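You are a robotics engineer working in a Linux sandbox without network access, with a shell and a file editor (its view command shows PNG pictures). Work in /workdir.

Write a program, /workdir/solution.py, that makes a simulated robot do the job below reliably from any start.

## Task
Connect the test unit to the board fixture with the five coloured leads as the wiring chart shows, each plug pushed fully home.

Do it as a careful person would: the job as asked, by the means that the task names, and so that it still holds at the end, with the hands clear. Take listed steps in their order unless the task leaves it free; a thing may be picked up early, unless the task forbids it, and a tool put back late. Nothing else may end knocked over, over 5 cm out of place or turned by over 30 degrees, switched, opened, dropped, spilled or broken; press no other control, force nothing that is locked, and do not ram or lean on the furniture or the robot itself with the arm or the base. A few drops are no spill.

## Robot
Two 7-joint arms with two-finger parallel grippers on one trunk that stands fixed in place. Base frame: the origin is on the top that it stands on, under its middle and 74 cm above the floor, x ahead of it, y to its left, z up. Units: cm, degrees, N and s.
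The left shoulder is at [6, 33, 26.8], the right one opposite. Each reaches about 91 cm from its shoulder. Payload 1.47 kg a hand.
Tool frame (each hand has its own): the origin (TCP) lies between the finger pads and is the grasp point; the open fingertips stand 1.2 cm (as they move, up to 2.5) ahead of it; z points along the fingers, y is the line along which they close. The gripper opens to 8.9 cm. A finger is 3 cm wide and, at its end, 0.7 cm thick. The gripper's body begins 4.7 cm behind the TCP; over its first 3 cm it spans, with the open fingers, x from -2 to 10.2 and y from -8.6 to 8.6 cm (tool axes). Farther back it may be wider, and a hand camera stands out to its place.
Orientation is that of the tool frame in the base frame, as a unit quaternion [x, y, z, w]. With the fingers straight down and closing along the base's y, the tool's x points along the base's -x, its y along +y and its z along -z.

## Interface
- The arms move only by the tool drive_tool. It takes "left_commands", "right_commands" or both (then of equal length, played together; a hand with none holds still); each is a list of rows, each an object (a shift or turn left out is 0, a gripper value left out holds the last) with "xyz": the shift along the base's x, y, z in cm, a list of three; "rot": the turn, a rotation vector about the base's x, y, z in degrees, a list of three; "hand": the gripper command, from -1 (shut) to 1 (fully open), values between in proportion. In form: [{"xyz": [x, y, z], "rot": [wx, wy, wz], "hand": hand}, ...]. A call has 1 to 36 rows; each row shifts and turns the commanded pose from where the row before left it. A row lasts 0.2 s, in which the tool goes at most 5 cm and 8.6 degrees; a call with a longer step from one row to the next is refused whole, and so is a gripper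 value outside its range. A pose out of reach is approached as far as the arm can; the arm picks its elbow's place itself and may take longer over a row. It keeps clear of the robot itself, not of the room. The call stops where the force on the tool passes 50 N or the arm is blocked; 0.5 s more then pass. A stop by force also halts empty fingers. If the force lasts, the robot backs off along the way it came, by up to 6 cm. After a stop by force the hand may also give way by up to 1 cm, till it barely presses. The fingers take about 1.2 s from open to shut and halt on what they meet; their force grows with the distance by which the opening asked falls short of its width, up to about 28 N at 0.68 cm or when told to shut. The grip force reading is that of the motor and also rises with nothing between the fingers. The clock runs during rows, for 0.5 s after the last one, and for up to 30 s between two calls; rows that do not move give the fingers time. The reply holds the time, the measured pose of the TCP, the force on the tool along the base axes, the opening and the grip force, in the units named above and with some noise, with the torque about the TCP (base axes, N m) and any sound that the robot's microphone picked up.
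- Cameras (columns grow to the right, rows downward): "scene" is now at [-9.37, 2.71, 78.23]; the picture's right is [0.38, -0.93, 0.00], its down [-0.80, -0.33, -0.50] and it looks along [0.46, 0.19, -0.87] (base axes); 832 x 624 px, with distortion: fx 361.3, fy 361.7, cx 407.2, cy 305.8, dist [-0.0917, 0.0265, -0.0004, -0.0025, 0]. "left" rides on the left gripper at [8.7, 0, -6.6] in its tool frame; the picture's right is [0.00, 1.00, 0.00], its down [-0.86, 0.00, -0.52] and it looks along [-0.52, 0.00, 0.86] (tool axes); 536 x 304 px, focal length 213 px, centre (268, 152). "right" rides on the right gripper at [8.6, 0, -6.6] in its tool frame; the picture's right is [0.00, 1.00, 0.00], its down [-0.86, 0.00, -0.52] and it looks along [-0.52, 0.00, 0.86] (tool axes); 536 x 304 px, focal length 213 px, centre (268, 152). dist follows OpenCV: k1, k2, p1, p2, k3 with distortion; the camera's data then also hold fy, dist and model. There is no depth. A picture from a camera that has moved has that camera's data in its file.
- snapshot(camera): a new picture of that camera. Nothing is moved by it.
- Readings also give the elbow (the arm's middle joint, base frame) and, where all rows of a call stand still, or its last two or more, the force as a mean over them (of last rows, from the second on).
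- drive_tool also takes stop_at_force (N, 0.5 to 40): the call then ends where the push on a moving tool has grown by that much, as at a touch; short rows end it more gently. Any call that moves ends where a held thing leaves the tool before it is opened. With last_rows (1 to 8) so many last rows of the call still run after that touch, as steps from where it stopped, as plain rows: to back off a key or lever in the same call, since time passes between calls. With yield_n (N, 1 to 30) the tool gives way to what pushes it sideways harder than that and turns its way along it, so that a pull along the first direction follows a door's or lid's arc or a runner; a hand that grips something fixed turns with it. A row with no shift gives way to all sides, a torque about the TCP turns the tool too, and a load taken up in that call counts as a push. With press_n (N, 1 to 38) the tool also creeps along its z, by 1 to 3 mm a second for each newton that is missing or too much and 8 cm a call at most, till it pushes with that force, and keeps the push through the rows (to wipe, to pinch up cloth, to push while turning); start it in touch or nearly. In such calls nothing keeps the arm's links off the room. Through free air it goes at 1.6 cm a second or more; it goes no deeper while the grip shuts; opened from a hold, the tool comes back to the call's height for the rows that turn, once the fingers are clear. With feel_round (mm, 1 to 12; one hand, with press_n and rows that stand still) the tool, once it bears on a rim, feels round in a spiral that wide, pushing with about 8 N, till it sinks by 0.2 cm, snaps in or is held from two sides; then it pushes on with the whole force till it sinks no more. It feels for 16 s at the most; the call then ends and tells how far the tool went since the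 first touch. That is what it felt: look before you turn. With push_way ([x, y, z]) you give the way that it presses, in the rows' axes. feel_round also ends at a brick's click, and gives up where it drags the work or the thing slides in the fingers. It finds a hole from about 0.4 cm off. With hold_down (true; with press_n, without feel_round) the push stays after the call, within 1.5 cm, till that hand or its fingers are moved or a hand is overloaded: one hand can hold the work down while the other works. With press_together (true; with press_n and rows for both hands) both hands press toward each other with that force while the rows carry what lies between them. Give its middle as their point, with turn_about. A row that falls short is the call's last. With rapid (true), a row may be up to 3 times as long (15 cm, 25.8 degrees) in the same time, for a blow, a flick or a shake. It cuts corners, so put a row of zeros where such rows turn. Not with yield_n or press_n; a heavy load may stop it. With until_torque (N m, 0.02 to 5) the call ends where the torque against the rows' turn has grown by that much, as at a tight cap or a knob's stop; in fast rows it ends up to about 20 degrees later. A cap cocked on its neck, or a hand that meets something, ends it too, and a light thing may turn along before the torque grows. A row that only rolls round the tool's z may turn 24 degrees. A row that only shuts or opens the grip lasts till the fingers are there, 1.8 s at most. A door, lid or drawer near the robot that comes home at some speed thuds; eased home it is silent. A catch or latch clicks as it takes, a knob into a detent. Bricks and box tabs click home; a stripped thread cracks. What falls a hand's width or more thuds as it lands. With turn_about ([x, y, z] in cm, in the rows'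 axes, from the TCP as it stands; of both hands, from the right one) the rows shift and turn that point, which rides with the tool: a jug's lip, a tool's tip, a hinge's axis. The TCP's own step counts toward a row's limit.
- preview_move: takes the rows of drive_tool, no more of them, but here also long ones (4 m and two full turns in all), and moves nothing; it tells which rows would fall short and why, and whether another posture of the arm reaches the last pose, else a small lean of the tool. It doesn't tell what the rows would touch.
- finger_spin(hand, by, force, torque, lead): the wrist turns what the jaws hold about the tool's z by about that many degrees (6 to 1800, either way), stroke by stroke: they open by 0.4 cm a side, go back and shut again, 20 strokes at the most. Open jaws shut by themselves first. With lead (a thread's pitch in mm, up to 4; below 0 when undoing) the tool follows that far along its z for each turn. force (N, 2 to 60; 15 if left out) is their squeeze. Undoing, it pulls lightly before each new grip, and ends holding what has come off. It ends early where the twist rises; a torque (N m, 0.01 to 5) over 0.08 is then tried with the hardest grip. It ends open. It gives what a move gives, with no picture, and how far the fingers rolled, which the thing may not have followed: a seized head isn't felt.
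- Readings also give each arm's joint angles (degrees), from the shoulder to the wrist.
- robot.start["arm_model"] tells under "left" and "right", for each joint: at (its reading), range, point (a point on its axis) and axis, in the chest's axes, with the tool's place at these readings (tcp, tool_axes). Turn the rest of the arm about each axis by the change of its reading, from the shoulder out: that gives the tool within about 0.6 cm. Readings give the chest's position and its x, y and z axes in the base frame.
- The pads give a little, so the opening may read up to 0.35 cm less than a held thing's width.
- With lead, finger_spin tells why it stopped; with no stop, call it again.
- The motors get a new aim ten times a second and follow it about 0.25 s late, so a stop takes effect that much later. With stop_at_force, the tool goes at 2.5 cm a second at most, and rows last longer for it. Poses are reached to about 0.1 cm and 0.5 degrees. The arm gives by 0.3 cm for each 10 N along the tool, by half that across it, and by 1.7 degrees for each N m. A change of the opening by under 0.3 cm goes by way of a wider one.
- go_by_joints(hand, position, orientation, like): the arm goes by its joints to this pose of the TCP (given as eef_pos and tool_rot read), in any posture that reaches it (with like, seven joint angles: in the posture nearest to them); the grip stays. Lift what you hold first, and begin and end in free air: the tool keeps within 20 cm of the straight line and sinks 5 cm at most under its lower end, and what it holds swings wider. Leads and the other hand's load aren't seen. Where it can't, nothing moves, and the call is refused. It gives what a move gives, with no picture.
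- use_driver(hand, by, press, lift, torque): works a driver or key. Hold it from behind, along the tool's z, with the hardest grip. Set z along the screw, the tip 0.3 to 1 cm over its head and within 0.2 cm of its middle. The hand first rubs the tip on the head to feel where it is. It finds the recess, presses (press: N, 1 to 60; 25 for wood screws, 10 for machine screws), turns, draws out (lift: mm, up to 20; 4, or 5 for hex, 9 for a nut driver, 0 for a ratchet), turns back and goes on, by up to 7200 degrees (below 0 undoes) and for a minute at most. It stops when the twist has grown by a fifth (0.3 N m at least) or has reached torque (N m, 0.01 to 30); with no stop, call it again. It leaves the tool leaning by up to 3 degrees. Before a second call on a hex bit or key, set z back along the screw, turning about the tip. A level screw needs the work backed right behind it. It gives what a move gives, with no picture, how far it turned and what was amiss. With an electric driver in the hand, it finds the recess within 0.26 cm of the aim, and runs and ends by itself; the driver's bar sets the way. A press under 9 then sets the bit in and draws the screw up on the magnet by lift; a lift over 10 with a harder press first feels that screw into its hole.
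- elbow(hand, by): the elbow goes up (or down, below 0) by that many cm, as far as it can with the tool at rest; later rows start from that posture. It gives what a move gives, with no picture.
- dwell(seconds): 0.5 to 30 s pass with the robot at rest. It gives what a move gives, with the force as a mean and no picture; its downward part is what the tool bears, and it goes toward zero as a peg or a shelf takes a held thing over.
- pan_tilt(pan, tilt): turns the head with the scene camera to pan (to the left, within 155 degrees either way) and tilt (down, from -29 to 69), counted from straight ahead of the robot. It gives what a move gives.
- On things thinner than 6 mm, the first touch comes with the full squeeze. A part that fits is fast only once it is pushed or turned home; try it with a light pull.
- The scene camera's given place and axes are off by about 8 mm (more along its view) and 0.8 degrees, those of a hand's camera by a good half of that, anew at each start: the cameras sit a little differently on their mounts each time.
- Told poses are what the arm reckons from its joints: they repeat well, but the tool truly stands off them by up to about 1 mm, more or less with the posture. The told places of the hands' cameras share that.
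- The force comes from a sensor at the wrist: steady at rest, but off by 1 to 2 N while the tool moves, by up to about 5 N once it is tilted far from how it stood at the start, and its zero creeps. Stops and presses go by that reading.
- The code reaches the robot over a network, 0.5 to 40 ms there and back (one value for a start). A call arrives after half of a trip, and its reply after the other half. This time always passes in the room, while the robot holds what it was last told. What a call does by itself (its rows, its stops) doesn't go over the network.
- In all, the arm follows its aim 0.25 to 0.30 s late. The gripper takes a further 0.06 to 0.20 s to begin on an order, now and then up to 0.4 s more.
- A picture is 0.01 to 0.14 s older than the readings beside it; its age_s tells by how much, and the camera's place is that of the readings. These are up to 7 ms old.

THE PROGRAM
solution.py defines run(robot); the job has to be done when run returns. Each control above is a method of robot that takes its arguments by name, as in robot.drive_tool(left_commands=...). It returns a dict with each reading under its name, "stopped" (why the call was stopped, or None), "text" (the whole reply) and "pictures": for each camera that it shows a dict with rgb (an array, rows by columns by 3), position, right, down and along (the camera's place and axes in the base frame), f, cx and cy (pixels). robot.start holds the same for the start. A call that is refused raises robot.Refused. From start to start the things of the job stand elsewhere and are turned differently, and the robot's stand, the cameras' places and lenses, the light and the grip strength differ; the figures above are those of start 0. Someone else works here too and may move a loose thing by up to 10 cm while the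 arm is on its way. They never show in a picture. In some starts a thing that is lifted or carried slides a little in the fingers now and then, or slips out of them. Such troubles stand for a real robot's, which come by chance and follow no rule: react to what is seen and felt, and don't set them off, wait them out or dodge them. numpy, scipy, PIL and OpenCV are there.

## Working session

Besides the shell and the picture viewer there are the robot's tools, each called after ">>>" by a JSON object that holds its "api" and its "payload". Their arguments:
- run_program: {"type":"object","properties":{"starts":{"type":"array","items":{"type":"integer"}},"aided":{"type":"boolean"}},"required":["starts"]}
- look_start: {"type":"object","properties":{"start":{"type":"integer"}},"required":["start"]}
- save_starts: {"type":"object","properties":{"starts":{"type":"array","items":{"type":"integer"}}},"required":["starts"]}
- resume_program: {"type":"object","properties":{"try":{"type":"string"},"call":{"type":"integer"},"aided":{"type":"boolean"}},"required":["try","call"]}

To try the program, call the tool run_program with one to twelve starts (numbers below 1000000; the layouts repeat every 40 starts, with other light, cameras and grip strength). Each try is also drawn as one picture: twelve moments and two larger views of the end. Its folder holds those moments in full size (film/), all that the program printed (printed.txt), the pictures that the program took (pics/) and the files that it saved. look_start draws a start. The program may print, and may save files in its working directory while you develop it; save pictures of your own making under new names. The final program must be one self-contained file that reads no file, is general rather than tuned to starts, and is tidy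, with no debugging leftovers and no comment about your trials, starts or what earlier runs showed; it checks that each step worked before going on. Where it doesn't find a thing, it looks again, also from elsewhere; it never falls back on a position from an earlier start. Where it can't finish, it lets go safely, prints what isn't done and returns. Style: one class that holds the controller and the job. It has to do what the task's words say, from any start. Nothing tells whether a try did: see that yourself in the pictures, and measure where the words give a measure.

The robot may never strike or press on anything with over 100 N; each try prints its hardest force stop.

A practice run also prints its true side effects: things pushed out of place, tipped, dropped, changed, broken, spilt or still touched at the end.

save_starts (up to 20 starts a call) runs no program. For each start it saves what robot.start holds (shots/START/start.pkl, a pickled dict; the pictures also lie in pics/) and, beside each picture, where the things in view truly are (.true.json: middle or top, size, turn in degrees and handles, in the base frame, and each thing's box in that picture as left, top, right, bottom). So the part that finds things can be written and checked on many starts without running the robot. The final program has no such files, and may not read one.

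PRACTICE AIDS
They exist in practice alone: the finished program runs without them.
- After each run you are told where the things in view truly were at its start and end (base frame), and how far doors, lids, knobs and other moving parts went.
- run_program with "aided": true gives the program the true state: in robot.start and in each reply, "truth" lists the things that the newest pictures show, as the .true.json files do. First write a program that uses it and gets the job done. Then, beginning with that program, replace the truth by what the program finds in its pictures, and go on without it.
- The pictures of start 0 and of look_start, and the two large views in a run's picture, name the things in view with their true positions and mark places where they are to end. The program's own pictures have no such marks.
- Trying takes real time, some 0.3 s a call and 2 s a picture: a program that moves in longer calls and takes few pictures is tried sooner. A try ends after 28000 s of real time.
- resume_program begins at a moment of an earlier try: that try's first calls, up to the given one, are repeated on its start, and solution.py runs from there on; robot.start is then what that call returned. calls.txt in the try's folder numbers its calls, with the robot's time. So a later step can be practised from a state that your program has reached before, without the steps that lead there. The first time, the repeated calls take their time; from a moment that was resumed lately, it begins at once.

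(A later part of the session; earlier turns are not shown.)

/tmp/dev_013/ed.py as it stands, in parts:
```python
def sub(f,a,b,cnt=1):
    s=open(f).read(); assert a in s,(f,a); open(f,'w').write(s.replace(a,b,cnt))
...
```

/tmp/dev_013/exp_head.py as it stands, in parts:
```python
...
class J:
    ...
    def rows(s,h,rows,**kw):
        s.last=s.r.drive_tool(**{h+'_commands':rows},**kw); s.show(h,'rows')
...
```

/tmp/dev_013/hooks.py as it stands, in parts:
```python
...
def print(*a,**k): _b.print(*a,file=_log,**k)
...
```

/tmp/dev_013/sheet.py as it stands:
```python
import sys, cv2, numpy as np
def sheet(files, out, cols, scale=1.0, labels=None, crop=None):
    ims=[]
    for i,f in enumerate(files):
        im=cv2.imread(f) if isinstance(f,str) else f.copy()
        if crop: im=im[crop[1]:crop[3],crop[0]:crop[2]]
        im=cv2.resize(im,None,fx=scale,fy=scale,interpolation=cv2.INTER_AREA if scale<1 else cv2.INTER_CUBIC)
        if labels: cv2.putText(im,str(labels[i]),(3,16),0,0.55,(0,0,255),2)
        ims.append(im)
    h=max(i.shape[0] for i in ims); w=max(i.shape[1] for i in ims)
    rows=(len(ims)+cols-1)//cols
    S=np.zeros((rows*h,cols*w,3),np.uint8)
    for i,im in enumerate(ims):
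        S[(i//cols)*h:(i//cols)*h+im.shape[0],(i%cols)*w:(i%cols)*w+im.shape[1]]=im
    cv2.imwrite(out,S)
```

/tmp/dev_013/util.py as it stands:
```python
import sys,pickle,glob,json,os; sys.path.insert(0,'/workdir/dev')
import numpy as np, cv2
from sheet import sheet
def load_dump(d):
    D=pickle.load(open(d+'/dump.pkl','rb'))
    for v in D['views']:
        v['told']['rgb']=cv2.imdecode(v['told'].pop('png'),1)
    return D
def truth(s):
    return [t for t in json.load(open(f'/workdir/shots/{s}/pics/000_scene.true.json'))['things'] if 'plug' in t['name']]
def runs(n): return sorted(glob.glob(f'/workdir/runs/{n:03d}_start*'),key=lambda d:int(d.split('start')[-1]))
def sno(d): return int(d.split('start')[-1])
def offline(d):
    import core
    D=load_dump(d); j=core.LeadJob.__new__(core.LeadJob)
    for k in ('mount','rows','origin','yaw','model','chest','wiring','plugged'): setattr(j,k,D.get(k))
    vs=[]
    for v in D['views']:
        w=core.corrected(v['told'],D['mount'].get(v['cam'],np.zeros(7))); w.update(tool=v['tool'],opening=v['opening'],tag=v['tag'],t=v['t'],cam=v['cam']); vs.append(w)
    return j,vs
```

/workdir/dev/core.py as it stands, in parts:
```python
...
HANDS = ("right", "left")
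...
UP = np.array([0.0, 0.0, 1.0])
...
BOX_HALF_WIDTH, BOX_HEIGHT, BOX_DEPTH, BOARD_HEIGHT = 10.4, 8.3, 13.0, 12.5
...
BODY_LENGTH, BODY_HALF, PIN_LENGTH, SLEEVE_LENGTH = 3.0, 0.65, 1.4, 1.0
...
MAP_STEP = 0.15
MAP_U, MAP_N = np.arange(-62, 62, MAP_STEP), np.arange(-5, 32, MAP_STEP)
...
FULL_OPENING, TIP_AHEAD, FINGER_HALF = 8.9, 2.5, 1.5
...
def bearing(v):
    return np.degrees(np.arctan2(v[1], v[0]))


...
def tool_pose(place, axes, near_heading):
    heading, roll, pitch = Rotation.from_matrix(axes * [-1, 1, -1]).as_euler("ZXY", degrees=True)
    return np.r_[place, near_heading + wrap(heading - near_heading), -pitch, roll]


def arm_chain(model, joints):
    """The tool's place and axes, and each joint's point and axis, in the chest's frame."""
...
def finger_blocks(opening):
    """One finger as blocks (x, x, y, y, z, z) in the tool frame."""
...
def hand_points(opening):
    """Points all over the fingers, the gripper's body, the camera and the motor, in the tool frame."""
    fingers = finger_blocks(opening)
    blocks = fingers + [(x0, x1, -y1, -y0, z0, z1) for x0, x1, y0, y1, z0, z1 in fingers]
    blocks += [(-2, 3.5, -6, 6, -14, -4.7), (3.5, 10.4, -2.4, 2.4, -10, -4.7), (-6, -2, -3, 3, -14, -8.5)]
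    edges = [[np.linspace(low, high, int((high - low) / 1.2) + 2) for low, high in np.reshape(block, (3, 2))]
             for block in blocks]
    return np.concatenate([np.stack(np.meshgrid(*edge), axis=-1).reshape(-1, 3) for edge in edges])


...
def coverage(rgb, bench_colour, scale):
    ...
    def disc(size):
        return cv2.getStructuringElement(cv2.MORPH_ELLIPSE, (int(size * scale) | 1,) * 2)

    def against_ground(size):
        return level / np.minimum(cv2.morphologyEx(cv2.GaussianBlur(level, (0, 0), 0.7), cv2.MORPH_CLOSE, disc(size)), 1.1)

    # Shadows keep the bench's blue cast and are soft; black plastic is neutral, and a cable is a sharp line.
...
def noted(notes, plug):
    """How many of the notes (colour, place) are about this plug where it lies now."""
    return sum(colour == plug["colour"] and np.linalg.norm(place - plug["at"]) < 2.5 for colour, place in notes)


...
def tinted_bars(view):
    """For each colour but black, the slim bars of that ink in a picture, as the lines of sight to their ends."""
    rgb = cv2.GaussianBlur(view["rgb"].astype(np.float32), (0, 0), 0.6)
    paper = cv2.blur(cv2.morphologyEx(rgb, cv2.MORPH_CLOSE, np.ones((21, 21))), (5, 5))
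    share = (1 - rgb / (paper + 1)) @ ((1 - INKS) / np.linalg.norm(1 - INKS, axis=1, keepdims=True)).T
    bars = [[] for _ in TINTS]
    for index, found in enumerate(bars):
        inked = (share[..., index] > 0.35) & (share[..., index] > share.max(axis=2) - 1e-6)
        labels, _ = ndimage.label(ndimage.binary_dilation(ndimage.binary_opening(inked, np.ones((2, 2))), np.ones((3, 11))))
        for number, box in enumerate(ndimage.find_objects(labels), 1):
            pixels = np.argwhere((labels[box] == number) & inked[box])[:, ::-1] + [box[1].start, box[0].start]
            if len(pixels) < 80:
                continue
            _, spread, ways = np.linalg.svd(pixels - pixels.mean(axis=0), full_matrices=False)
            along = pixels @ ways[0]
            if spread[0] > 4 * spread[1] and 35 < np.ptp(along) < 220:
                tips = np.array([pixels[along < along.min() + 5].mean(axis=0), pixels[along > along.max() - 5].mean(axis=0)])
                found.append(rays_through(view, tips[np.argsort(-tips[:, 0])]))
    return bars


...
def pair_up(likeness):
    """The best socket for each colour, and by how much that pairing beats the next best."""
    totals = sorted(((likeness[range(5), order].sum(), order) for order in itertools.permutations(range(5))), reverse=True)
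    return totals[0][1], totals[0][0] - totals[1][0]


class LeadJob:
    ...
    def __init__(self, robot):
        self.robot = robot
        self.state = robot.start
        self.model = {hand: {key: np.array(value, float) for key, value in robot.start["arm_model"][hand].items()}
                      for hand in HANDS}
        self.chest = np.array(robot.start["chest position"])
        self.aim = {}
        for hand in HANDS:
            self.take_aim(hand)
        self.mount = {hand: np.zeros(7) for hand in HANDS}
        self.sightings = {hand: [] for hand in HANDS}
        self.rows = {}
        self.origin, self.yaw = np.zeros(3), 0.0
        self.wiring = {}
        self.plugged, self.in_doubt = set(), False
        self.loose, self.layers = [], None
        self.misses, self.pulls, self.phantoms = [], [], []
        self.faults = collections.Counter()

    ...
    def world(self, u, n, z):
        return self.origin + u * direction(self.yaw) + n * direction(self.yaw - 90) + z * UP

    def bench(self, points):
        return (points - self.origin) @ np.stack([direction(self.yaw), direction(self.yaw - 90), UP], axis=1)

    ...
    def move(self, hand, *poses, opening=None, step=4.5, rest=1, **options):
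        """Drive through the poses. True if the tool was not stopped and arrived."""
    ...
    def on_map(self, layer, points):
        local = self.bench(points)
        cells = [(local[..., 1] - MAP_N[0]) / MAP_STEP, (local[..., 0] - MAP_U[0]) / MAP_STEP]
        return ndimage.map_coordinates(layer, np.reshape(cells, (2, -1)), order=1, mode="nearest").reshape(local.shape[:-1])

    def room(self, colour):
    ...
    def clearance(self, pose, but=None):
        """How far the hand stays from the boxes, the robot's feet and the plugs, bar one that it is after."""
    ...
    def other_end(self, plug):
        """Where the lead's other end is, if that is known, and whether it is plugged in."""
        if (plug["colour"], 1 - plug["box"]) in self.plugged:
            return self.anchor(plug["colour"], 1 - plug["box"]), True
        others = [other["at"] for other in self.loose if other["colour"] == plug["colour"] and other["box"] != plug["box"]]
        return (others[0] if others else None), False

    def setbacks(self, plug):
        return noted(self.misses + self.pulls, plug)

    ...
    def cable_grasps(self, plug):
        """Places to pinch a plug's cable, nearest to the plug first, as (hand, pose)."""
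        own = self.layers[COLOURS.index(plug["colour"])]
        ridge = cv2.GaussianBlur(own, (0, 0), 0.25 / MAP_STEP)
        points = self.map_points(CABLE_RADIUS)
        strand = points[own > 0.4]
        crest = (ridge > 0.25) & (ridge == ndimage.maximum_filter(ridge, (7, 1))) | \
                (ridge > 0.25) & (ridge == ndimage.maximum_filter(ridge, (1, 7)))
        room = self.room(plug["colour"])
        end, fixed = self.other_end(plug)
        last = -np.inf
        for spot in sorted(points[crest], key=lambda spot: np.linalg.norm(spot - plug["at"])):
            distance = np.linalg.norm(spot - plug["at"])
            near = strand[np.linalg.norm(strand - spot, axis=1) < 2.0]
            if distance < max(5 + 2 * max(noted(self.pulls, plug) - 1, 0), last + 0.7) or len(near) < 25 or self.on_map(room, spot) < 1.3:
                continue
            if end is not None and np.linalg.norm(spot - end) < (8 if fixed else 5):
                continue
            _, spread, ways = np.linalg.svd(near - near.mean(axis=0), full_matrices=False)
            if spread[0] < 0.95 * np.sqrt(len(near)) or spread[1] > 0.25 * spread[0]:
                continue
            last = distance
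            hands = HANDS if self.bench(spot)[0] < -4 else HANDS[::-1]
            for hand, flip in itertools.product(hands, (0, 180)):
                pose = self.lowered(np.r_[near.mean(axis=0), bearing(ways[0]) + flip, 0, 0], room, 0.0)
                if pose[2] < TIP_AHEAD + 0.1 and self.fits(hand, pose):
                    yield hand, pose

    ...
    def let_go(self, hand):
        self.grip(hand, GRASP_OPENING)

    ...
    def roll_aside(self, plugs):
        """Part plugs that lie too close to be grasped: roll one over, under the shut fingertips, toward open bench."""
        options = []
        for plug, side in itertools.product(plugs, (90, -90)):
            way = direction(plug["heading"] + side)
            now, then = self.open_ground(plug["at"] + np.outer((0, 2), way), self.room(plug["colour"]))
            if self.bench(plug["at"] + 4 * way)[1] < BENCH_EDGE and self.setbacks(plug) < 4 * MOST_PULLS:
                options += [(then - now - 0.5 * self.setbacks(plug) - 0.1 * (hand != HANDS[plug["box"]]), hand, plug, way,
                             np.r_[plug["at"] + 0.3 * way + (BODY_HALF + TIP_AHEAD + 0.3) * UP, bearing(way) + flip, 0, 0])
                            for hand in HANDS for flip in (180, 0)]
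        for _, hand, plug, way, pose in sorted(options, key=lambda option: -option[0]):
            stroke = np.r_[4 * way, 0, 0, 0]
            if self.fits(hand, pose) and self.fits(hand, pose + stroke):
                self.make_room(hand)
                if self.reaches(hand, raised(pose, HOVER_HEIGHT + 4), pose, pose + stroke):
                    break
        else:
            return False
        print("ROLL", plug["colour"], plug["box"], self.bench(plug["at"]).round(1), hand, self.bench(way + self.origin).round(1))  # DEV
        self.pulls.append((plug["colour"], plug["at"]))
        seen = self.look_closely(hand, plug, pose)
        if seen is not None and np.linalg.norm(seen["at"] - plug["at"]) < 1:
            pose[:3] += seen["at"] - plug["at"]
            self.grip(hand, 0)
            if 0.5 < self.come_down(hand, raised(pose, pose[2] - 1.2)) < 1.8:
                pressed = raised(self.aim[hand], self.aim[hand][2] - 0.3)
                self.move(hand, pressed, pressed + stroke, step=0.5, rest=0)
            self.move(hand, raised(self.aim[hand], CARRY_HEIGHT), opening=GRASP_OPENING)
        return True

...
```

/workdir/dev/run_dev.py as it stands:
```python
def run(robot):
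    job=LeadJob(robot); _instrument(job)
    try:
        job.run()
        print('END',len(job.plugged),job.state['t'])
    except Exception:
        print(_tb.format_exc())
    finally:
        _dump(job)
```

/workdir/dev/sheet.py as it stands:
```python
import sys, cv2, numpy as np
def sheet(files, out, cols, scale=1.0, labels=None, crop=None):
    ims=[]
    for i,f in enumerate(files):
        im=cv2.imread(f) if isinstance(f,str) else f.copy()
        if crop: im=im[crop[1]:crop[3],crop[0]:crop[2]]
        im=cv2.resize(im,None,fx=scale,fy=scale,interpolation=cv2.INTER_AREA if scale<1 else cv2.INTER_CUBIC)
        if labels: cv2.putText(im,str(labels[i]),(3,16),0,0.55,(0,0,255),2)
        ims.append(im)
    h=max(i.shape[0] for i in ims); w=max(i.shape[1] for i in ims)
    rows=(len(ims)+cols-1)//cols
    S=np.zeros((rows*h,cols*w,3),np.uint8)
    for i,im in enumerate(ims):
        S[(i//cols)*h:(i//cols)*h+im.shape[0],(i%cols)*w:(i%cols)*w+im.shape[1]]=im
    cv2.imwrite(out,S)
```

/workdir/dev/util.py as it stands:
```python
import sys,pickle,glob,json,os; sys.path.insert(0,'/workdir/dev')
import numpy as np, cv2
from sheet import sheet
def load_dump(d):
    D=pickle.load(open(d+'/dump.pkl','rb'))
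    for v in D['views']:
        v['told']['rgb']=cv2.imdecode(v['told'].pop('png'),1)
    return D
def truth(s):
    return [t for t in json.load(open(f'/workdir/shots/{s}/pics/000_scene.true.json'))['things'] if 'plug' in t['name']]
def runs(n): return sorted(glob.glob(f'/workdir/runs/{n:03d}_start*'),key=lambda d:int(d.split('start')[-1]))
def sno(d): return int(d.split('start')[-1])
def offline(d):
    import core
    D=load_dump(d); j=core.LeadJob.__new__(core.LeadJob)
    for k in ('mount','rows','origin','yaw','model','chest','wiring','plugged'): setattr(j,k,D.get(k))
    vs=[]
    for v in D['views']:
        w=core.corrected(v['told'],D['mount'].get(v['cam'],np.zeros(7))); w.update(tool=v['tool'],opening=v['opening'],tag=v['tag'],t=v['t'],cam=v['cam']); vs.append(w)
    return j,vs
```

View /workdir/view/a.png

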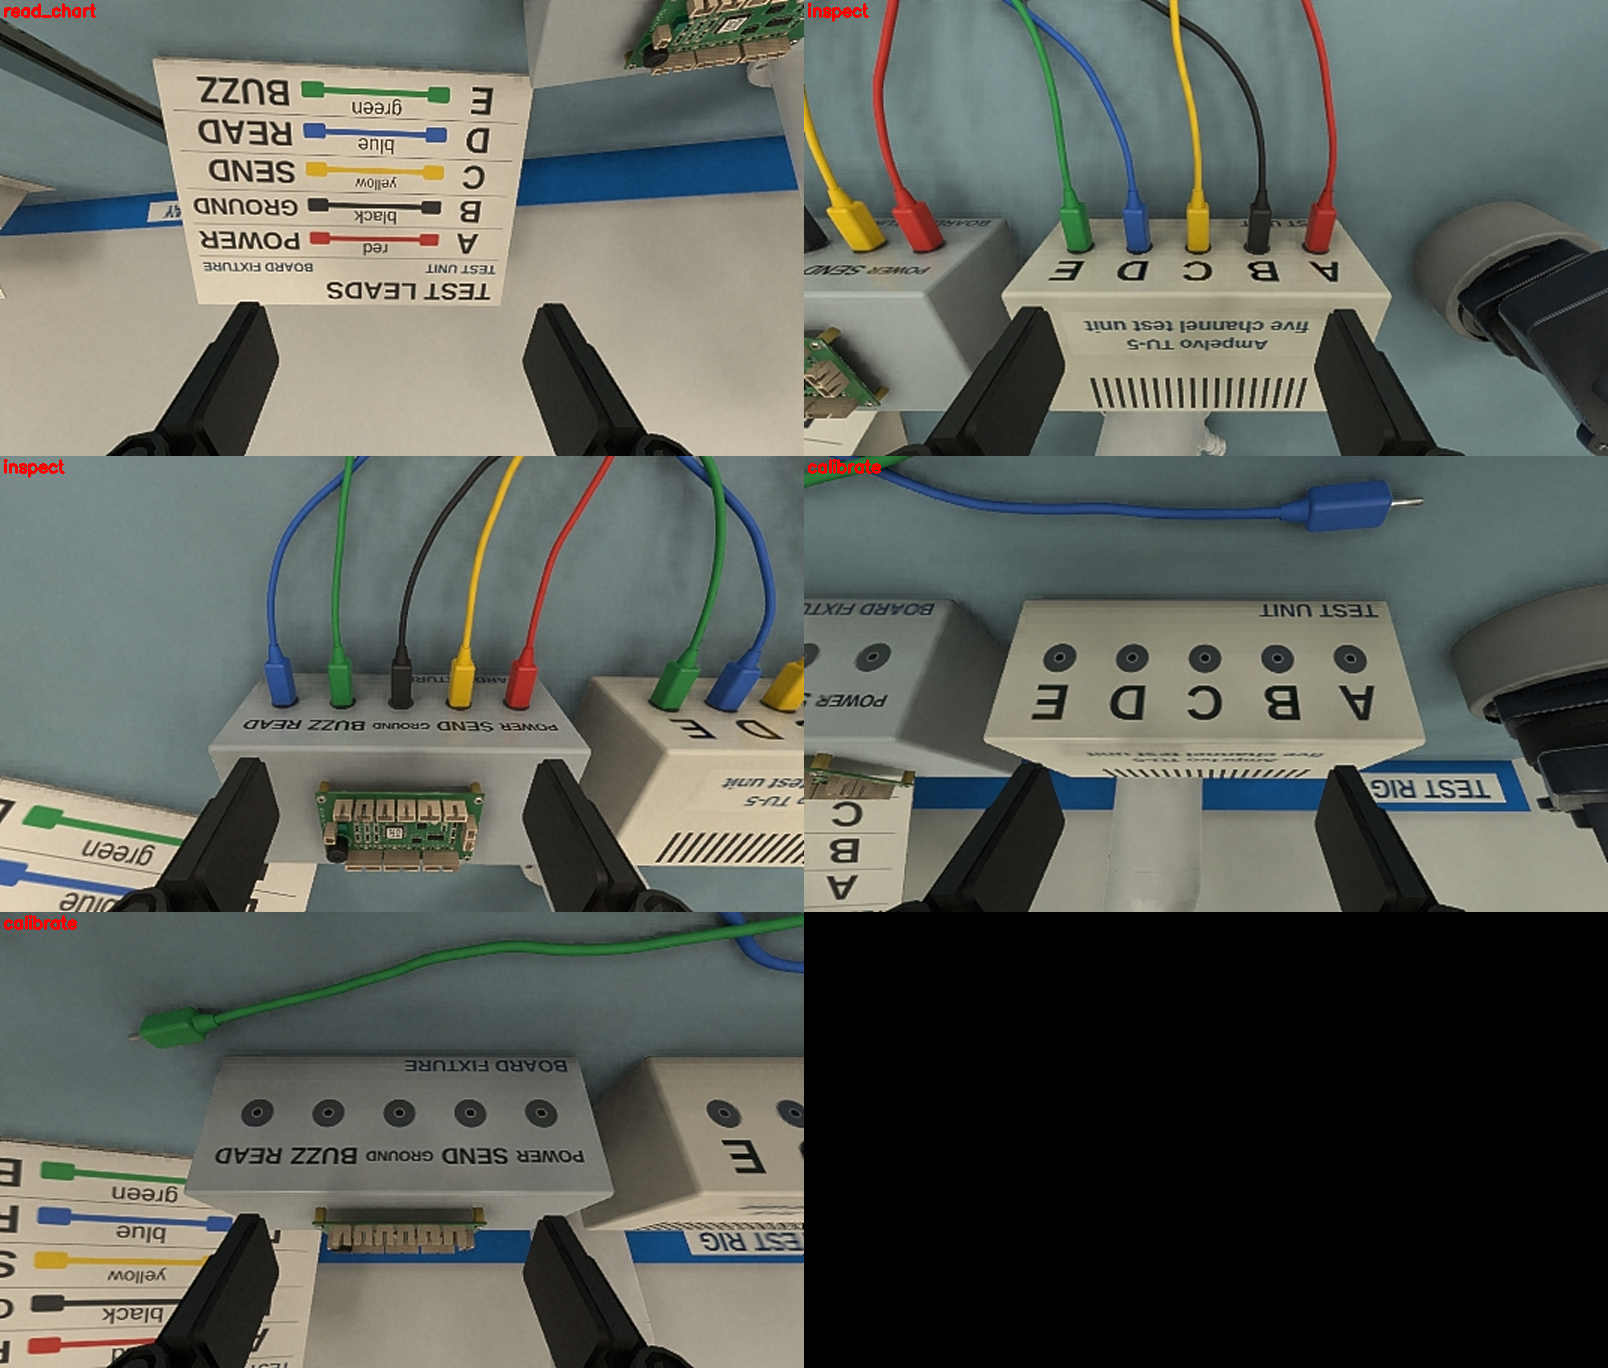

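```bash
cd /workdir/dev; cat > t18.py <<'E'
from util import *
import glob,re
for d in sorted(glob.glob('/workdir/runs/01[5-9]_start*')):
    try: L=open(d+'/log.txt').read().split('\n')
    except: continue
    j=None
    for l in L:
        m=re.match(r'\s+\[([\d.]+)\] (.) ->\[(.*?)\] h(\S+) e\[(.*?)\] F(.*?) o(\S+) q\[(.*?)\] (.*)',l)
        if not m: continue
        p=np.array(m[3].split(),float); e=np.array(m[5].split(),float); q=np.array(m[8].split(),float)
        stop='changed by as much' in m[9]
        if p[2]<5.5 and p[1]<8 and float(m[7])>2 and abs(np.sin(np.radians(float(m[4]))))>0.5:
            if j is None: j,vs=offline(d); j.plugged=set(); j.loose=[]
            hand='left' if m[2]=='l' else 'right'
            _,R,_,_=arm_chain(j.model[hand],q)
            pose=tool_pose(j.world(*p),R,0)
            c=j.clearance(pose)
            if (stop and e[2]>0.2) or (c<0.8 and p[2]<3.2): print(d[14:],m[1],m[2],p,m[4],np.round(pose[4:]),'ez',e[2],'STOP' if stop else '','clear %.2f'%c)
E
python3 t18.py
```

```text
Traceback (most recent call last):
  File "/workdir/dev/t18.py", line 15, in <module>
    _,R,_,_=arm_chain(j.model[hand],q)
            ^^^^^^^^^
NameError: name 'arm_chain' is not defined
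```

```bash
cd /workdir/dev; cat util.py | head -40; sed -i '1a from core import *' t18.py; python3 t18.py
```

```text
import sys,pickle,glob,json,os; sys.path.insert(0,'/workdir/dev')
import numpy as np, cv2
from sheet import sheet
def load_dump(d):
    D=pickle.load(open(d+'/dump.pkl','rb'))
    for v in D['views']:
        v['told']['rgb']=cv2.imdecode(v['told'].pop('png'),1)
    return D
def truth(s):
    return [t for t in json.load(open(f'/workdir/shots/{s}/pics/000_scene.true.json'))['things'] if 'plug' in t['name']]
def runs(n): return sorted(glob.glob(f'/workdir/runs/{n:03d}_start*'),key=lambda d:int(d.split('start')[-1]))
def sno(d): return int(d.split('start')[-1])
def offline(d):
    import core
    D=load_dump(d); j=core.LeadJob.__new__(core.LeadJob)
    for k in ('mount','rows','origin','yaw','model','chest','wiring','plugged'): setattr(j,k,D.get(k))
    vs=[]
    for v in D['views']:
        w=core.corrected(v['told'],D['mount'].get(v['cam'],np.zeros(7))); w.update(tool=v['tool'],opening=v['opening'],tag=v['tag'],t=v['t'],cam=v['cam']); vs.append(w)
    return j,vs
015_start1 58.3 l [25.88  3.42  2.55] 92 [-0.  0.] ez 0.05  clear 0.78
015_start1 95.1 r [-4.76  4.17  3.04] 73 [ -0. -18.] ez 0.04  clear 0.23
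015_start1 170.3 l [27.45  1.36  2.88] -52 [-0. 13.] ez -0.02  clear 0.43
015_start1 212.8 r [-27.28   1.2    2.9 ] 77 [ -0. -13.] ez -0.0  clear 0.37
015_start15 57.5 r [-10.84   4.87   4.1 ] 80 [ 0. -7.] ez 0.95 STOP clear 0.44
015_start15 96.2 r [-18.76   5.5    3.65] 88 [-1. -9.] ez 0.55 STOP clear 0.23
015_start16 59.3 l [13.74  4.6   3.51] -96 [ 0. 14.] ez 0.61 STOP clear 0.38
015_start16 83.6 r [-26.39   0.31   2.54] -100 [-0.  0.] ez 0.04  clear 0.37
015_start16 123.6 l [10.69  4.96  3.23] -77 [ 0. 13.] ez 0.33 STOP clear 0.14
015_start17 57.6 r [-17.72   4.9    3.35] 87 [ -0. -14.] ez 0.45 STOP clear 0.30
015_start17 98.6 l [27.21  1.16  2.98] -89 [-0. 18.] ez -0.02  clear 0.36
015_start18 131.3 r [-26.7    2.86   2.92] 67 [  0. -13.] ez 0.02  clear 0.50
015_start2 57.1 l [5.46 7.54 2.51] -110 [0. 0.] ez 0.01  clear 0.70
015_start2 208.2 l [28.86  1.92  2.8 ] -85 [0. 8.] ez 0.02  clear 0.66
015_start5 56.8 l [-8.2   6.55  2.51] -75 [0. 0.] ez 0.01  clear 0.25
015_start5 96.1 l [25.51  3.97  2.86] -91 [-0. 13.] ez -0.04  clear 0.36
015_start5 209.7 r [-20.14   4.57   2.97] 46 [  0. -13.] ez 0.07  clear 0.33
015_start6 59.6 r [-17.31   4.33   2.97] 90 [  0. -18.] ez -0.03  clear 0.29
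015_start8 58.3 l [-1.79  6.93  2.59] -63 [-0. -0.] ez 0.09  clear 0.67
015_start9 95.8 r [-19.07   5.3    2.88] 89 [ -0. -13.] ez -0.02  clear 0.36
015_start9 175.8 l [22.68  4.31  3.19] -40 [1. 9.] ez -0.01  clear 0.20
016_start0 60.6 r [-15.78   4.73   3.39] 103 [  0. -13.] ez 0.49 STOP clear 0.20
016_start0 63.8 r [-16.05   5.     3.1 ] 103 [  0. -13.] ez -0.04  clear 0.03
016_start0 86.8 l [29.92  1.94  2.8 ] -88 [-0.  8.] ez 0.02  clear 0.55
016_start0 129.1 l [0.46 6.55 2.52] 58 [-0. -0.] ez 0.02 STOP clear 0.48
016_start0 167.7 l [12.84  4.92  3.33] -93 [ 0. 12.] ez 0.43 STOP clear 0.17
016_start0 207.5 r [-22.35   4.02   3.14] 68 [ -1. -19.] ez 0.14  clear 0.34
016_start19 92.9 r [-13.68   5.4    3.75] 96 [-1. -8.] ez 0.55 STOP clear 0.22
016_start19 155.3 l [23.18  4.16  3.22] -88 [-0. 19.] ez 0.22 STOP clear 0.49
016_start20 134.0 r [-27.99   2.09   2.69] 79 [-0.  0.] ez 0.01  clear 0.54
016_start21 62.0 l [25.88  2.03  2.52] 96 [-0.  1.] ez 0.02  clear 0.40
016_start21 134.7 l [16.88  4.23  3.08] -85 [ 0. 18.] ez 0.08  clear 0.28
016_start21 210.2 r [-26.41   5.03   2.68] 102 [-1. -1.] ez 0.0  clear 0.56
016_start22 60.4 l [15.63  4.75  3.48] -77 [ 0. 13.] ez 0.58 STOP clear 0.33
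016_start23 139.6 l [29.13  0.63  2.67] -62 [ 0. -0.] ez -0.01  clear 0.26
016_start24 158.6 r [-30.19   2.63   2.69] 86 [-0. -0.] ez 0.01  clear 0.73
016_start24 203.3 l [22.9   4.39  3.05] -76 [-0. 18.] ez 0.05  clear 0.36
016_start25 59.5 r [-18.99   6.15   2.71] 86 [-1. -8.] ez -0.07  clear 0.73
016_start25 101.2 r [-28.4   -0.5    3.04] 71 [  1. -18.] ez 0.04  clear 0.60
016_start25 180.2 l [26.99  4.15  2.9 ] -72 [ 0. 13.] ez -0.0  clear 0.71
016_start26 64.7 r [-25.56   0.59   2.52] -92 [-1. -1.] ez 0.02 STOP clear 0.26
016_start26 102.0 l [17.8   6.55  2.54] 79 [-0. -0.] ez 0.04  clear 0.28
016_start26 135.8 r [-4.67  6.5   2.5 ] 63 [1. 0.] ez 0.0  clear 0.26
016_start27 59.3 r [-20.75   5.38   3.71] 82 [-0. -8.] ez 0.51 STOP clear 0.20
016_start27 82.3 r [-10.98   6.32   2.55] 86 [-0.  0.] ez 0.05 STOP clear 0.18
016_start28 60.8 l [22.73  4.33  3.06] -87 [ 1. 18.] ez 0.06 STOP clear 0.36
016_start29 61.6 l [18.67  5.    2.95] -88 [ 0. 13.] ez 0.05  clear 0.08
016_start29 141.8 r [-24.81   4.57   3.25] 74 [  1. -14.] ez 0.35 STOP clear 0.26
016_start29 181.6 l [28.57  2.12  2.91] -65 [ 1. 13.] ez 0.01  clear 0.60
017_start40 59.4 r [-15.84   4.86   3.04] 103 [  0. -18.] ez 0.04  clear 0.44
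017_start40 97.7 l [4.7  6.85 2.51] -54 [ 0. -0.] ez 0.01  clear 0.79
017_start40 134.6 l [12.82  5.06  2.9 ] -95 [-0. 18.] ez -0.1  clear 0.64
017_start40 172.8 r [-22.14   4.66   2.92] 62 [  1. -17.] ez -0.08  clear 0.29
017_start43 94.9 r [-19.63   6.66   2.88] 76 [-0. -0.] ez -0.09  clear 0.37
017_start47 96.4 l [23.73  3.75  3.45] 112 [  0. -18.] ez 0.45 STOP clear 0.54
017_start47 150.8 l [14.06  6.65  2.99] -58 [ 0. -1.] ez 0.02  clear 0.47
017_start51 129.2 l [28.91  1.49  2.72] -74 [-0. -0.] ez 0.04  clear 0.74
017_start55 182.2 r [-18.53   5.43   2.85] 78 [ -1. -14.] ez -0.05  clear 0.46
017_start56 61.3 l [13.76  4.55  2.94] -95 [-0. 18.] ez -0.06  clear 0.24
017_start56 106.9 r [-9.99  7.51  2.51] -106 [ 0. -0.] ez 0.01  clear 0.74
017_start59 208.7 l [23.08  4.12  3.16] -87 [-0. 18.] ez 0.16 STOP clear 0.38
017_start59 250.8 r [-20.16   6.99   3.06] 79 [ 0. -0.] ez 0.09  clear 0.73
017_start62 59.7 l [15.57  4.8   2.9 ] -77 [-0. 19.] ez -0.1  clear 0.42
017_start62 101.1 l [22.8   6.32  2.68] -83 [-1.  1.] ez 0.0  clear 0.34
017_start66 63.5 r [-25.58   0.7    2.54] -94 [-1. -0.] ez 0.04  clear 0.11
017_start66 101.3 l [18.15  6.61  2.53] 80 [-0.  0.] ez 0.03 STOP clear 0.36
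017_start66 136.8 l [-4.1   6.65  2.54] 56 [-0. -0.] ez 0.04 STOP clear 0.57
017_start66 244.5 r [-25.97   5.61   2.73] 63 [0. 1.] ez 0.05  clear 0.37
019_start60 96.7 l [24.69  5.89  2.9 ] -76 [1. 8.] ez 0.12  clear 0.79
019_start60 133.5 r [-28.12   1.98   2.69] 80 [-1. -1.] ez 0.01  clear 0.55
019_start61 60.0 l [25.98  1.9   2.52] 95 [ 0. -0.] ez 0.02  clear 0.57
019_start61 134.1 l [16.85  4.33  3.07] -86 [ 0. 18.] ez 0.07 STOP clear 0.34
019_start61 210.2 r [-26.29   4.99   2.66] 100 [1. 0.] ez -0.02  clear 0.72
019_start63 136.4 l [29.2   0.55  2.67] -61 [ 0. -1.] ez -0.01  clear 0.25
019_start64 57.5 r [-13.46   5.68   2.88] 87 [ -0. -13.] ez -0.02  clear 0.69
019_start64 135.5 r [-20.28   5.53   2.98] 77 [ -0. -13.] ez 0.08  clear 0.53
019_start65 101.2 r [-28.58  -0.48   3.05] 71 [  1. -18.] ez 0.05  clear 0.66
019_start65 181.4 l [27.06  3.86  2.87] -69 [ 0. 13.] ez -0.03  clear 0.58
019_start67 57.7 r [-10.8    6.26   3.37] 88 [ 0. -0.] ez 0.87 STOP clear 0.23
019_start67 76.6 r [-10.93   6.27   3.85] 87 [-0.  0.] ez 1.35 STOP clear 0.26
019_start67 95.2 r [-11.17   6.28   3.77] 87 [-0.  0.] ez 1.27 STOP clear 0.23
019_start67 115.0 r [-10.68   6.26   2.76] 87 [-0. -0.] ez 0.26 STOP clear 0.16
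019_start67 116.1 r [-10.67   6.26   2.78] 87 [-0. -0.] ez 0.02  clear 0.16
019_start67 415.0 r [-19.42   5.63   2.89] 73 [ -1. -13.] ez -0.01  clear 0.65
019_start83 99.2 r [-19.51   6.69   3.04] 76 [ 0. -0.] ez 0.07  clear 0.41
019_start87 60.3 r [-17.26   6.46   2.81] 96 [ 0. -8.] ez 0.03  clear 0.79
019_start87 101.1 l [23.33  3.84  3.18] -65 [ 1. 18.] ez 0.18 STOP clear 0.29
019_start91 134.4 l [28.99  1.32  2.67] -74 [-1.  0.] ez -0.01  clear 0.64
```

```bash
cd /workdir/dev; cat > t19.py <<'E'
from util import *
from core import *
import glob,re
img=np.full((900,900,3),255,np.uint8)
def P(y,z): return (int(y*120-100),int((z+7)*120)+30)
for b in finger_blocks(2.2)+[(0,0,0,6,-14,-4.7)]:
    cv2.rectangle(img,P(b[2],b[4]),P(b[3],b[5]),(180,180,180),1)
for y in range(1,8): cv2.putText(img,str(y),P(y,0.1),0,0.5,(0,0,0))
for z in range(-7,1): cv2.putText(img,str(z),P(0.9,z),0,0.5,(0,0,0))
for d in sorted(glob.glob('/workdir/runs/01[0-9]_start*')):
    try: L=open(d+'/log.txt').read().split('\n')
    except: continue
    j=None
    for l in L:
        m=re.match(r'\s+\[([\d.]+)\] (.) ->\[(.*?)\] h(\S+) e\[(.*?)\] F(.*?) o(\S+) q\[(.*?)\] (.*)',l)
        if not m: continue
        p=np.array(m[3].split(),float); e=np.array(m[5].split(),float); q=np.array(m[8].split(),float)
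        stop='changed by as much' in m[9]
        if p[2]<4.5 and p[1]<8 and 2<float(m[7])<2.4 and abs(np.sin(np.radians(float(m[4]))))>0.5:
            if j is None:
                try: j,vs=offline(d)
                except Exception: break
            hand='left' if m[2]=='l' else 'right'
            _,R,_,_=arm_chain(j.model[hand],q)
            pts=[]
            for box,h in enumerate(HANDS):
                u=j.bench(j.rows[h][box][:3])[0]
                pts+=[j.world(x,0,BOX_HEIGHT) for x in np.linspace(u-BOX_HALF_WIDTH,u+BOX_HALF_WIDTH,200)]
            t=(np.array(pts)-j.world(*p))@R
            t=t[np.abs(t[:,0])<0.9]
            if not len(t): continue
            k=np.abs(t[:,1]).argmin(); y,z=abs(t[k,1]),t[k,2]
            if stop and e[2]>0.2: cv2.circle(img,P(y,z),5,(0,0,255),-1); print(d[14:],m[1],round(y,2),round(z,2),m[4])
            elif not stop: cv2.circle(img,P(y,z),3,(0,160,0),-1)
cv2.imwrite('/workdir/view/a.png',img)
E
python3 t19.py
```

```text
012_start7 94.0 5.33 -3.43 112
013_start1 88.3 5.63 -3.75 75
015_start15 57.5 5.3 -3.53 80
015_start15 96.2 6.12 -3.78 88
015_start16 59.3 5.55 -3.57 -96
015_start16 123.6 5.92 -3.82 -77
015_start17 57.6 5.89 -3.66 87
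016_start0 60.6 5.63 -3.77 103
016_start0 167.7 5.85 -3.8 -93
016_start19 92.9 5.94 -3.73 96
016_start19 155.3 5.57 -3.49 -88
016_start22 60.4 5.64 -3.64 -77
016_start27 59.3 5.93 -3.76 82
016_start29 141.8 5.96 -3.77 74
017_start47 96.4 5.09 -3.44 112
019_start67 57.7 6.26 -4.9 88
019_start67 76.6 6.21 -4.49 87
019_start67 95.2 6.24 -4.53 87
019_start67 115.0 6.23 -5.52 87
```

View /workdir/view/a.png

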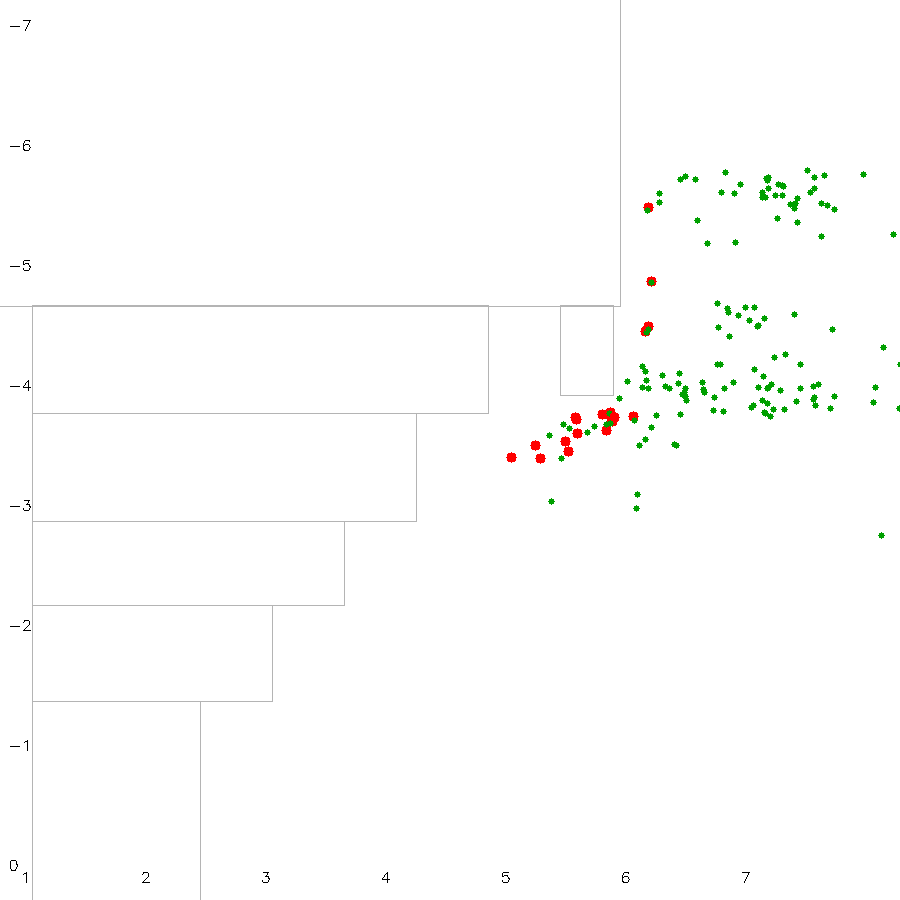

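```bash
cd /workdir/dev; cat ed.py; grep -n "pulls" p*.py; grep -n "def pull_free" -A24 p8_act.py; awk 'length>122 && !/# DEV$/ {print FILENAME": "FNR": "length}' p[0-9]*.py
```

```text
def sub(f,a,b,cnt=1):
    s=open(f).read(); assert a in s,(f,a); open(f,'w').write(s.replace(a,b,cnt))
def between(f,a,b,new):
    s=open(f).read(); i=s.index(a); j=s.index(b,i) if b else len(s); open(f,'w').write(s[:i]+new+s[j:])
p5_class.py:22:        self.misses, self.pulls, self.phantoms = [], [], []
p7_plan.py:75:        return noted(self.misses + self.pulls, plug)
p7_plan.py:114:            if distance < max(5 + 2 * max(noted(self.pulls, plug) - 1, 0), last + 0.7) or len(near) < 25 or self.on_map(room, spot) < 1.3:
p8_act.py:243:        if noted(self.pulls, plug) >= MOST_PULLS:
p8_act.py:255:        self.pulls.append((plug["colour"], plug["at"]))
p8_act.py:296:        self.pulls.append((plug["colour"], plug["at"]))
p8_act.py:339:            (ready if plug["graspable"] and noted(self.misses, plug) <= noted(self.pulls, plug) else stuck).append(plug)
241:    def pull_free(self, plug):
242-        """Pinch the cable of a plug that can't be grasped and draw the plug out. False if there is no way to."""
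243-        if noted(self.pulls, plug) >= MOST_PULLS:
244-            return False
245-        for hand, pose in itertools.islice(self.cable_grasps(plug), 12):
246-            goal = self.pull_goal(hand, plug, pose)
247-            if goal is None:
248-                continue
249-            self.make_room(hand)
250-            if self.reaches(hand, raised(pose, HOVER_HEIGHT + 4), pose, goal):
251-                break
252-        else:
253-            return False
254-        print("PULL", plug["colour"], plug["box"], self.bench(plug["at"]).round(1), hand, self.bench(pose[:3]).round(1), self.bench(goal[:3]).round(1))  # DEV
255-        self.pulls.append((plug["colour"], plug["at"]))
256-        if self.pinch_cable(hand, plug["colour"], pose):
257-            height = pose[2] + np.clip(0.55 * np.linalg.norm((pose[:3] - plug["at"])[:2]), 3, 9)
258-            if self.move(hand, raised(self.aim[hand], height), raised(goal, height), step=0.5, rest=0, stop_at_force=8):
259-                self.look(hand)  # DEV
260-                self.move(hand, goal, step=0.5, stop_at_force=8)
261-        self.let_go(hand)
262-        return True
263-
264-    def pinch_cable(self, hand, colour, pose):
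265-        """Look at a cable from above a pose, come down on it and shut the fingers. True if they hold a cable."""
p2_leads.py: 82: 123
p3_chart.py: 24: 124
p3_chart.py: 32: 125
p3_chart.py: 102: 123
p6_see.py: 65: 124
p7_plan.py: 71: 123
p7_plan.py: 114: 138
p8_act.py: 285: 123
```

```bash
cd /workdir/dev; cat > e99.py <<'E'
from ed import *
sub('p5_class.py',"self.misses, self.pulls, self.phantoms = [], [], []","self.misses, self.pulls, self.phantoms, self.bad_pinches = [], [], [], []")
sub('p2_leads.py',"""    blocks += [(-2, 3.5, -6, 6, -14, -4.7), (3.5, 10.4, -2.4, 2.4, -10, -4.7), (-6, -2, -3, 3, -14, -8.5)]
""","""    blocks += [(-1, 1, -6.25, 6.25, -7, -4.4), (-2, 3.5, -6, 6, -14, -4.7), (3.5, 10.4, -2.4, 2.4, -10, -4.7),
               (-6, -2, -3, 3, -14, -8.5)]
""")
sub('p7_plan.py',"""        last = -np.inf
""","""        nearest = 5 + 2 * max(noted(self.pulls, plug) - 1, 0)
""")
sub('p7_plan.py',"""            if distance < max(5 + 2 * max(noted(self.pulls, plug) - 1, 0), last + 0.7) or len(near) < 25 or self.on_map(room, spot) < 1.3:
                continue
""","""            if distance < nearest or len(near) < 25 or self.on_map(room, spot) < 1.3:
                continue
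            if noted(self.bad_pinches, dict(plug, at=spot)):
                continue
""")
sub('p7_plan.py',"            last = distance\n","            nearest = distance + 0.7\n")
sub('p8_act.py',"""                self.move(hand, goal, step=0.5, stop_at_force=8)
        self.let_go(hand)
""","""                self.move(hand, goal, step=0.5, stop_at_force=8)
        else:
            self.bad_pinches.append((plug["colour"], pose[:3] * [1, 1, 0]))
        self.let_go(hand)
""")
# long lines
sub('p2_leads.py',"""        return level / np.minimum(cv2.morphologyEx(cv2.GaussianBlur(level, (0, 0), 0.7), cv2.MORPH_CLOSE, disc(size)), 1.1)
""","""        ground = cv2.morphologyEx(cv2.GaussianBlur(level, (0, 0), 0.7), cv2.MORPH_CLOSE, disc(size))
        return level / np.minimum(ground, 1.1)
""")
sub('p3_chart.py',"""        labels, _ = ndimage.label(ndimage.binary_dilation(ndimage.binary_opening(inked, np.ones((2, 2))), np.ones((3, 11))))
""","""        joined = ndimage.binary_dilation(ndimage.binary_opening(inked, np.ones((2, 2))), np.ones((3, 11)))
        labels, _ = ndimage.label(joined)
""")
sub('p3_chart.py',"""                tips = np.array([pixels[along < along.min() + 5].mean(axis=0), pixels[along > along.max() - 5].mean(axis=0)])
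""","""                tips = np.array([pixels[np.abs(along - end) < 5].mean(axis=0) for end in (along.min(), along.max())])
""")
sub('p3_chart.py',"""    totals = sorted(((likeness[range(5), order].sum(), order) for order in itertools.permutations(range(5))), reverse=True)
    return totals[0][1], totals[0][0] - totals[1][0]
""","""    totals = sorted((likeness[range(5), order].sum(), order) for order in itertools.permutations(range(5)))
    return totals[-1][1], totals[-1][0] - totals[-2][0]
""")
sub('p6_see.py',"""        cells = [(local[..., 1] - MAP_N[0]) / MAP_STEP, (local[..., 0] - MAP_U[0]) / MAP_STEP]
        return ndimage.map_coordinates(layer, np.reshape(cells, (2, -1)), order=1, mode="nearest").reshape(local.shape[:-1])
""","""        cells = np.reshape([local[..., 1] - MAP_N[0], local[..., 0] - MAP_U[0]], (2, -1)) / MAP_STEP
        return ndimage.map_coordinates(layer, cells, order=1, mode="nearest").reshape(local.shape[:-1])
""")
sub('p7_plan.py',"""        others = [other["at"] for other in self.loose if other["colour"] == plug["colour"] and other["box"] != plug["box"]]
""","""        others = [other["at"] for other in self.loose
                  if other["colour"] == plug["colour"] and other["box"] != plug["box"]]
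""")
sub('p8_act.py',"""                options += [(then - now - 0.5 * self.setbacks(plug) - 0.1 * (hand != HANDS[plug["box"]]), hand, plug, way,
                             np.r_[plug["at"] + 0.3 * way + (BODY_HALF + TIP_AHEAD + 0.3) * UP, bearing(way) + flip, 0, 0])
                            for hand in HANDS for flip in (180, 0)]
""","""                merit = then - now - 0.5 * self.setbacks(plug)
                above = plug["at"] + 0.3 * way + (BODY_HALF + TIP_AHEAD + 0.3) * UP
                options += [(merit - 0.1 * (hand != HANDS[plug["box"]]), hand, plug, way,
                             np.r_[above, bearing(way) + flip, 0, 0]) for hand in HANDS for flip in (180, 0)]
""")
sub('p5_class.py',"self.loose, self.layers = [], None","self.loose, self.layers, self.map_range = [], None, None")
E
python3 e99.py && ./build.sh dev/run_dev.py && awk 'length>120 && !/# DEV$/ {print FILENAME": "FNR": "length}' p[0-9]*.py; python3 t14.py 2>&1 | tail -5; python3 -m pyflakes core.py 2>&1 | head
```

```text
p5_class.py: 105: 121
p5_class.py: 170: 121
    sheet(ims[:120],'/workdir/view/a.png',10,1)
    ~~~~~^^^^^^^^^^^^^^^^^^^^^^^^^^^^^^^^^^^^^^
  File "/workdir/dev/sheet.py", line 10, in sheet
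    h=max(i.shape[0] for i in ims); w=max(i.shape[1] for i in ims)
ValueError: max() iterable argument is empty
python3.13: No module named pyflakes
```

```bash
cd /workdir/dev; head -30 t14.py; python3 t14.py 17 19 2>&1 | tail -30
```

```text
from util import *
from core import *
import core
ims=[]
patches=[]
_s=core.sample
def spy(im,px):
    o=_s(im,px)
    if o.shape==(60,160): patches.append(o)
    return o
core.sample=spy
want=[(0,2,4,3,1),(0,1,3,4,2)]
for d in sum((runs(int(n)) for n in sys.argv[1:]),[]):
    j,vs=offline(d); r=[v for v in vs if v['tag'] in('run','read_chart')][:3]
    patches.clear(); 
    lab=[socket_labels([v for v in vs if v['tag']=='calibrate' and v['cam']==HANDS[h]][1],j.rows[HANDS[h]][h]) for h in (0,1)]
    out=[]
    for k,v in enumerate(r):
        e=chart_entries(v)
        if k==0: ims+=[np.repeat(p.astype(np.uint8)[...,None],3,2) for p in patches]
        if e is None: out.append(None); continue
        for h in (0,1):
            M=e[h]@lab[h].T; o,m=pair_up(M); out.append(('' if o==want[h] else 'WRONG')+f"{M[range(5),o].min():.2f}/{m:.2f}")
    print(sno(d),out)
sheet(ims[:120],'/workdir/view/a.png',10,1)
40 ['0.98/0.52', '0.80/0.84']
43 ['0.97/0.53', '0.82/0.83']
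44 ['0.94/0.50', '0.72/0.94']
47 ['0.96/0.55', '0.81/0.87']
51 ['0.96/0.60', '0.89/0.80']
52 ['0.93/0.60', '0.77/0.84']
54 ['0.92/0.54', '0.69/0.87']
55 ['0.96/0.58', '0.81/0.81']
56 ['0.95/0.52', '0.78/0.84']
59 ['0.96/0.55', '0.85/0.85']
62 ['0.96/0.56', '0.79/0.91']
66 ['0.96/0.52', '0.82/0.93']
60 ['0.95/0.49', '0.63/0.92']
61 ['0.93/0.51', '0.76/0.90']
63 ['0.96/0.49', '0.82/0.85']
64 ['0.89/0.54', '0.77/0.85']
65 ['0.95/0.51', '0.87/0.84']
67 ['0.94/0.49', '0.80/0.88']
83 ['0.94/0.54', '0.85/0.88']
84 ['0.96/0.55', '0.84/0.92']
87 ['0.97/0.63', '0.86/0.86']
91 ['0.94/0.60', '0.65/0.85']
92 ['0.96/0.47', '0.86/0.83']
94 ['0.94/0.57', '0.84/0.85']
```

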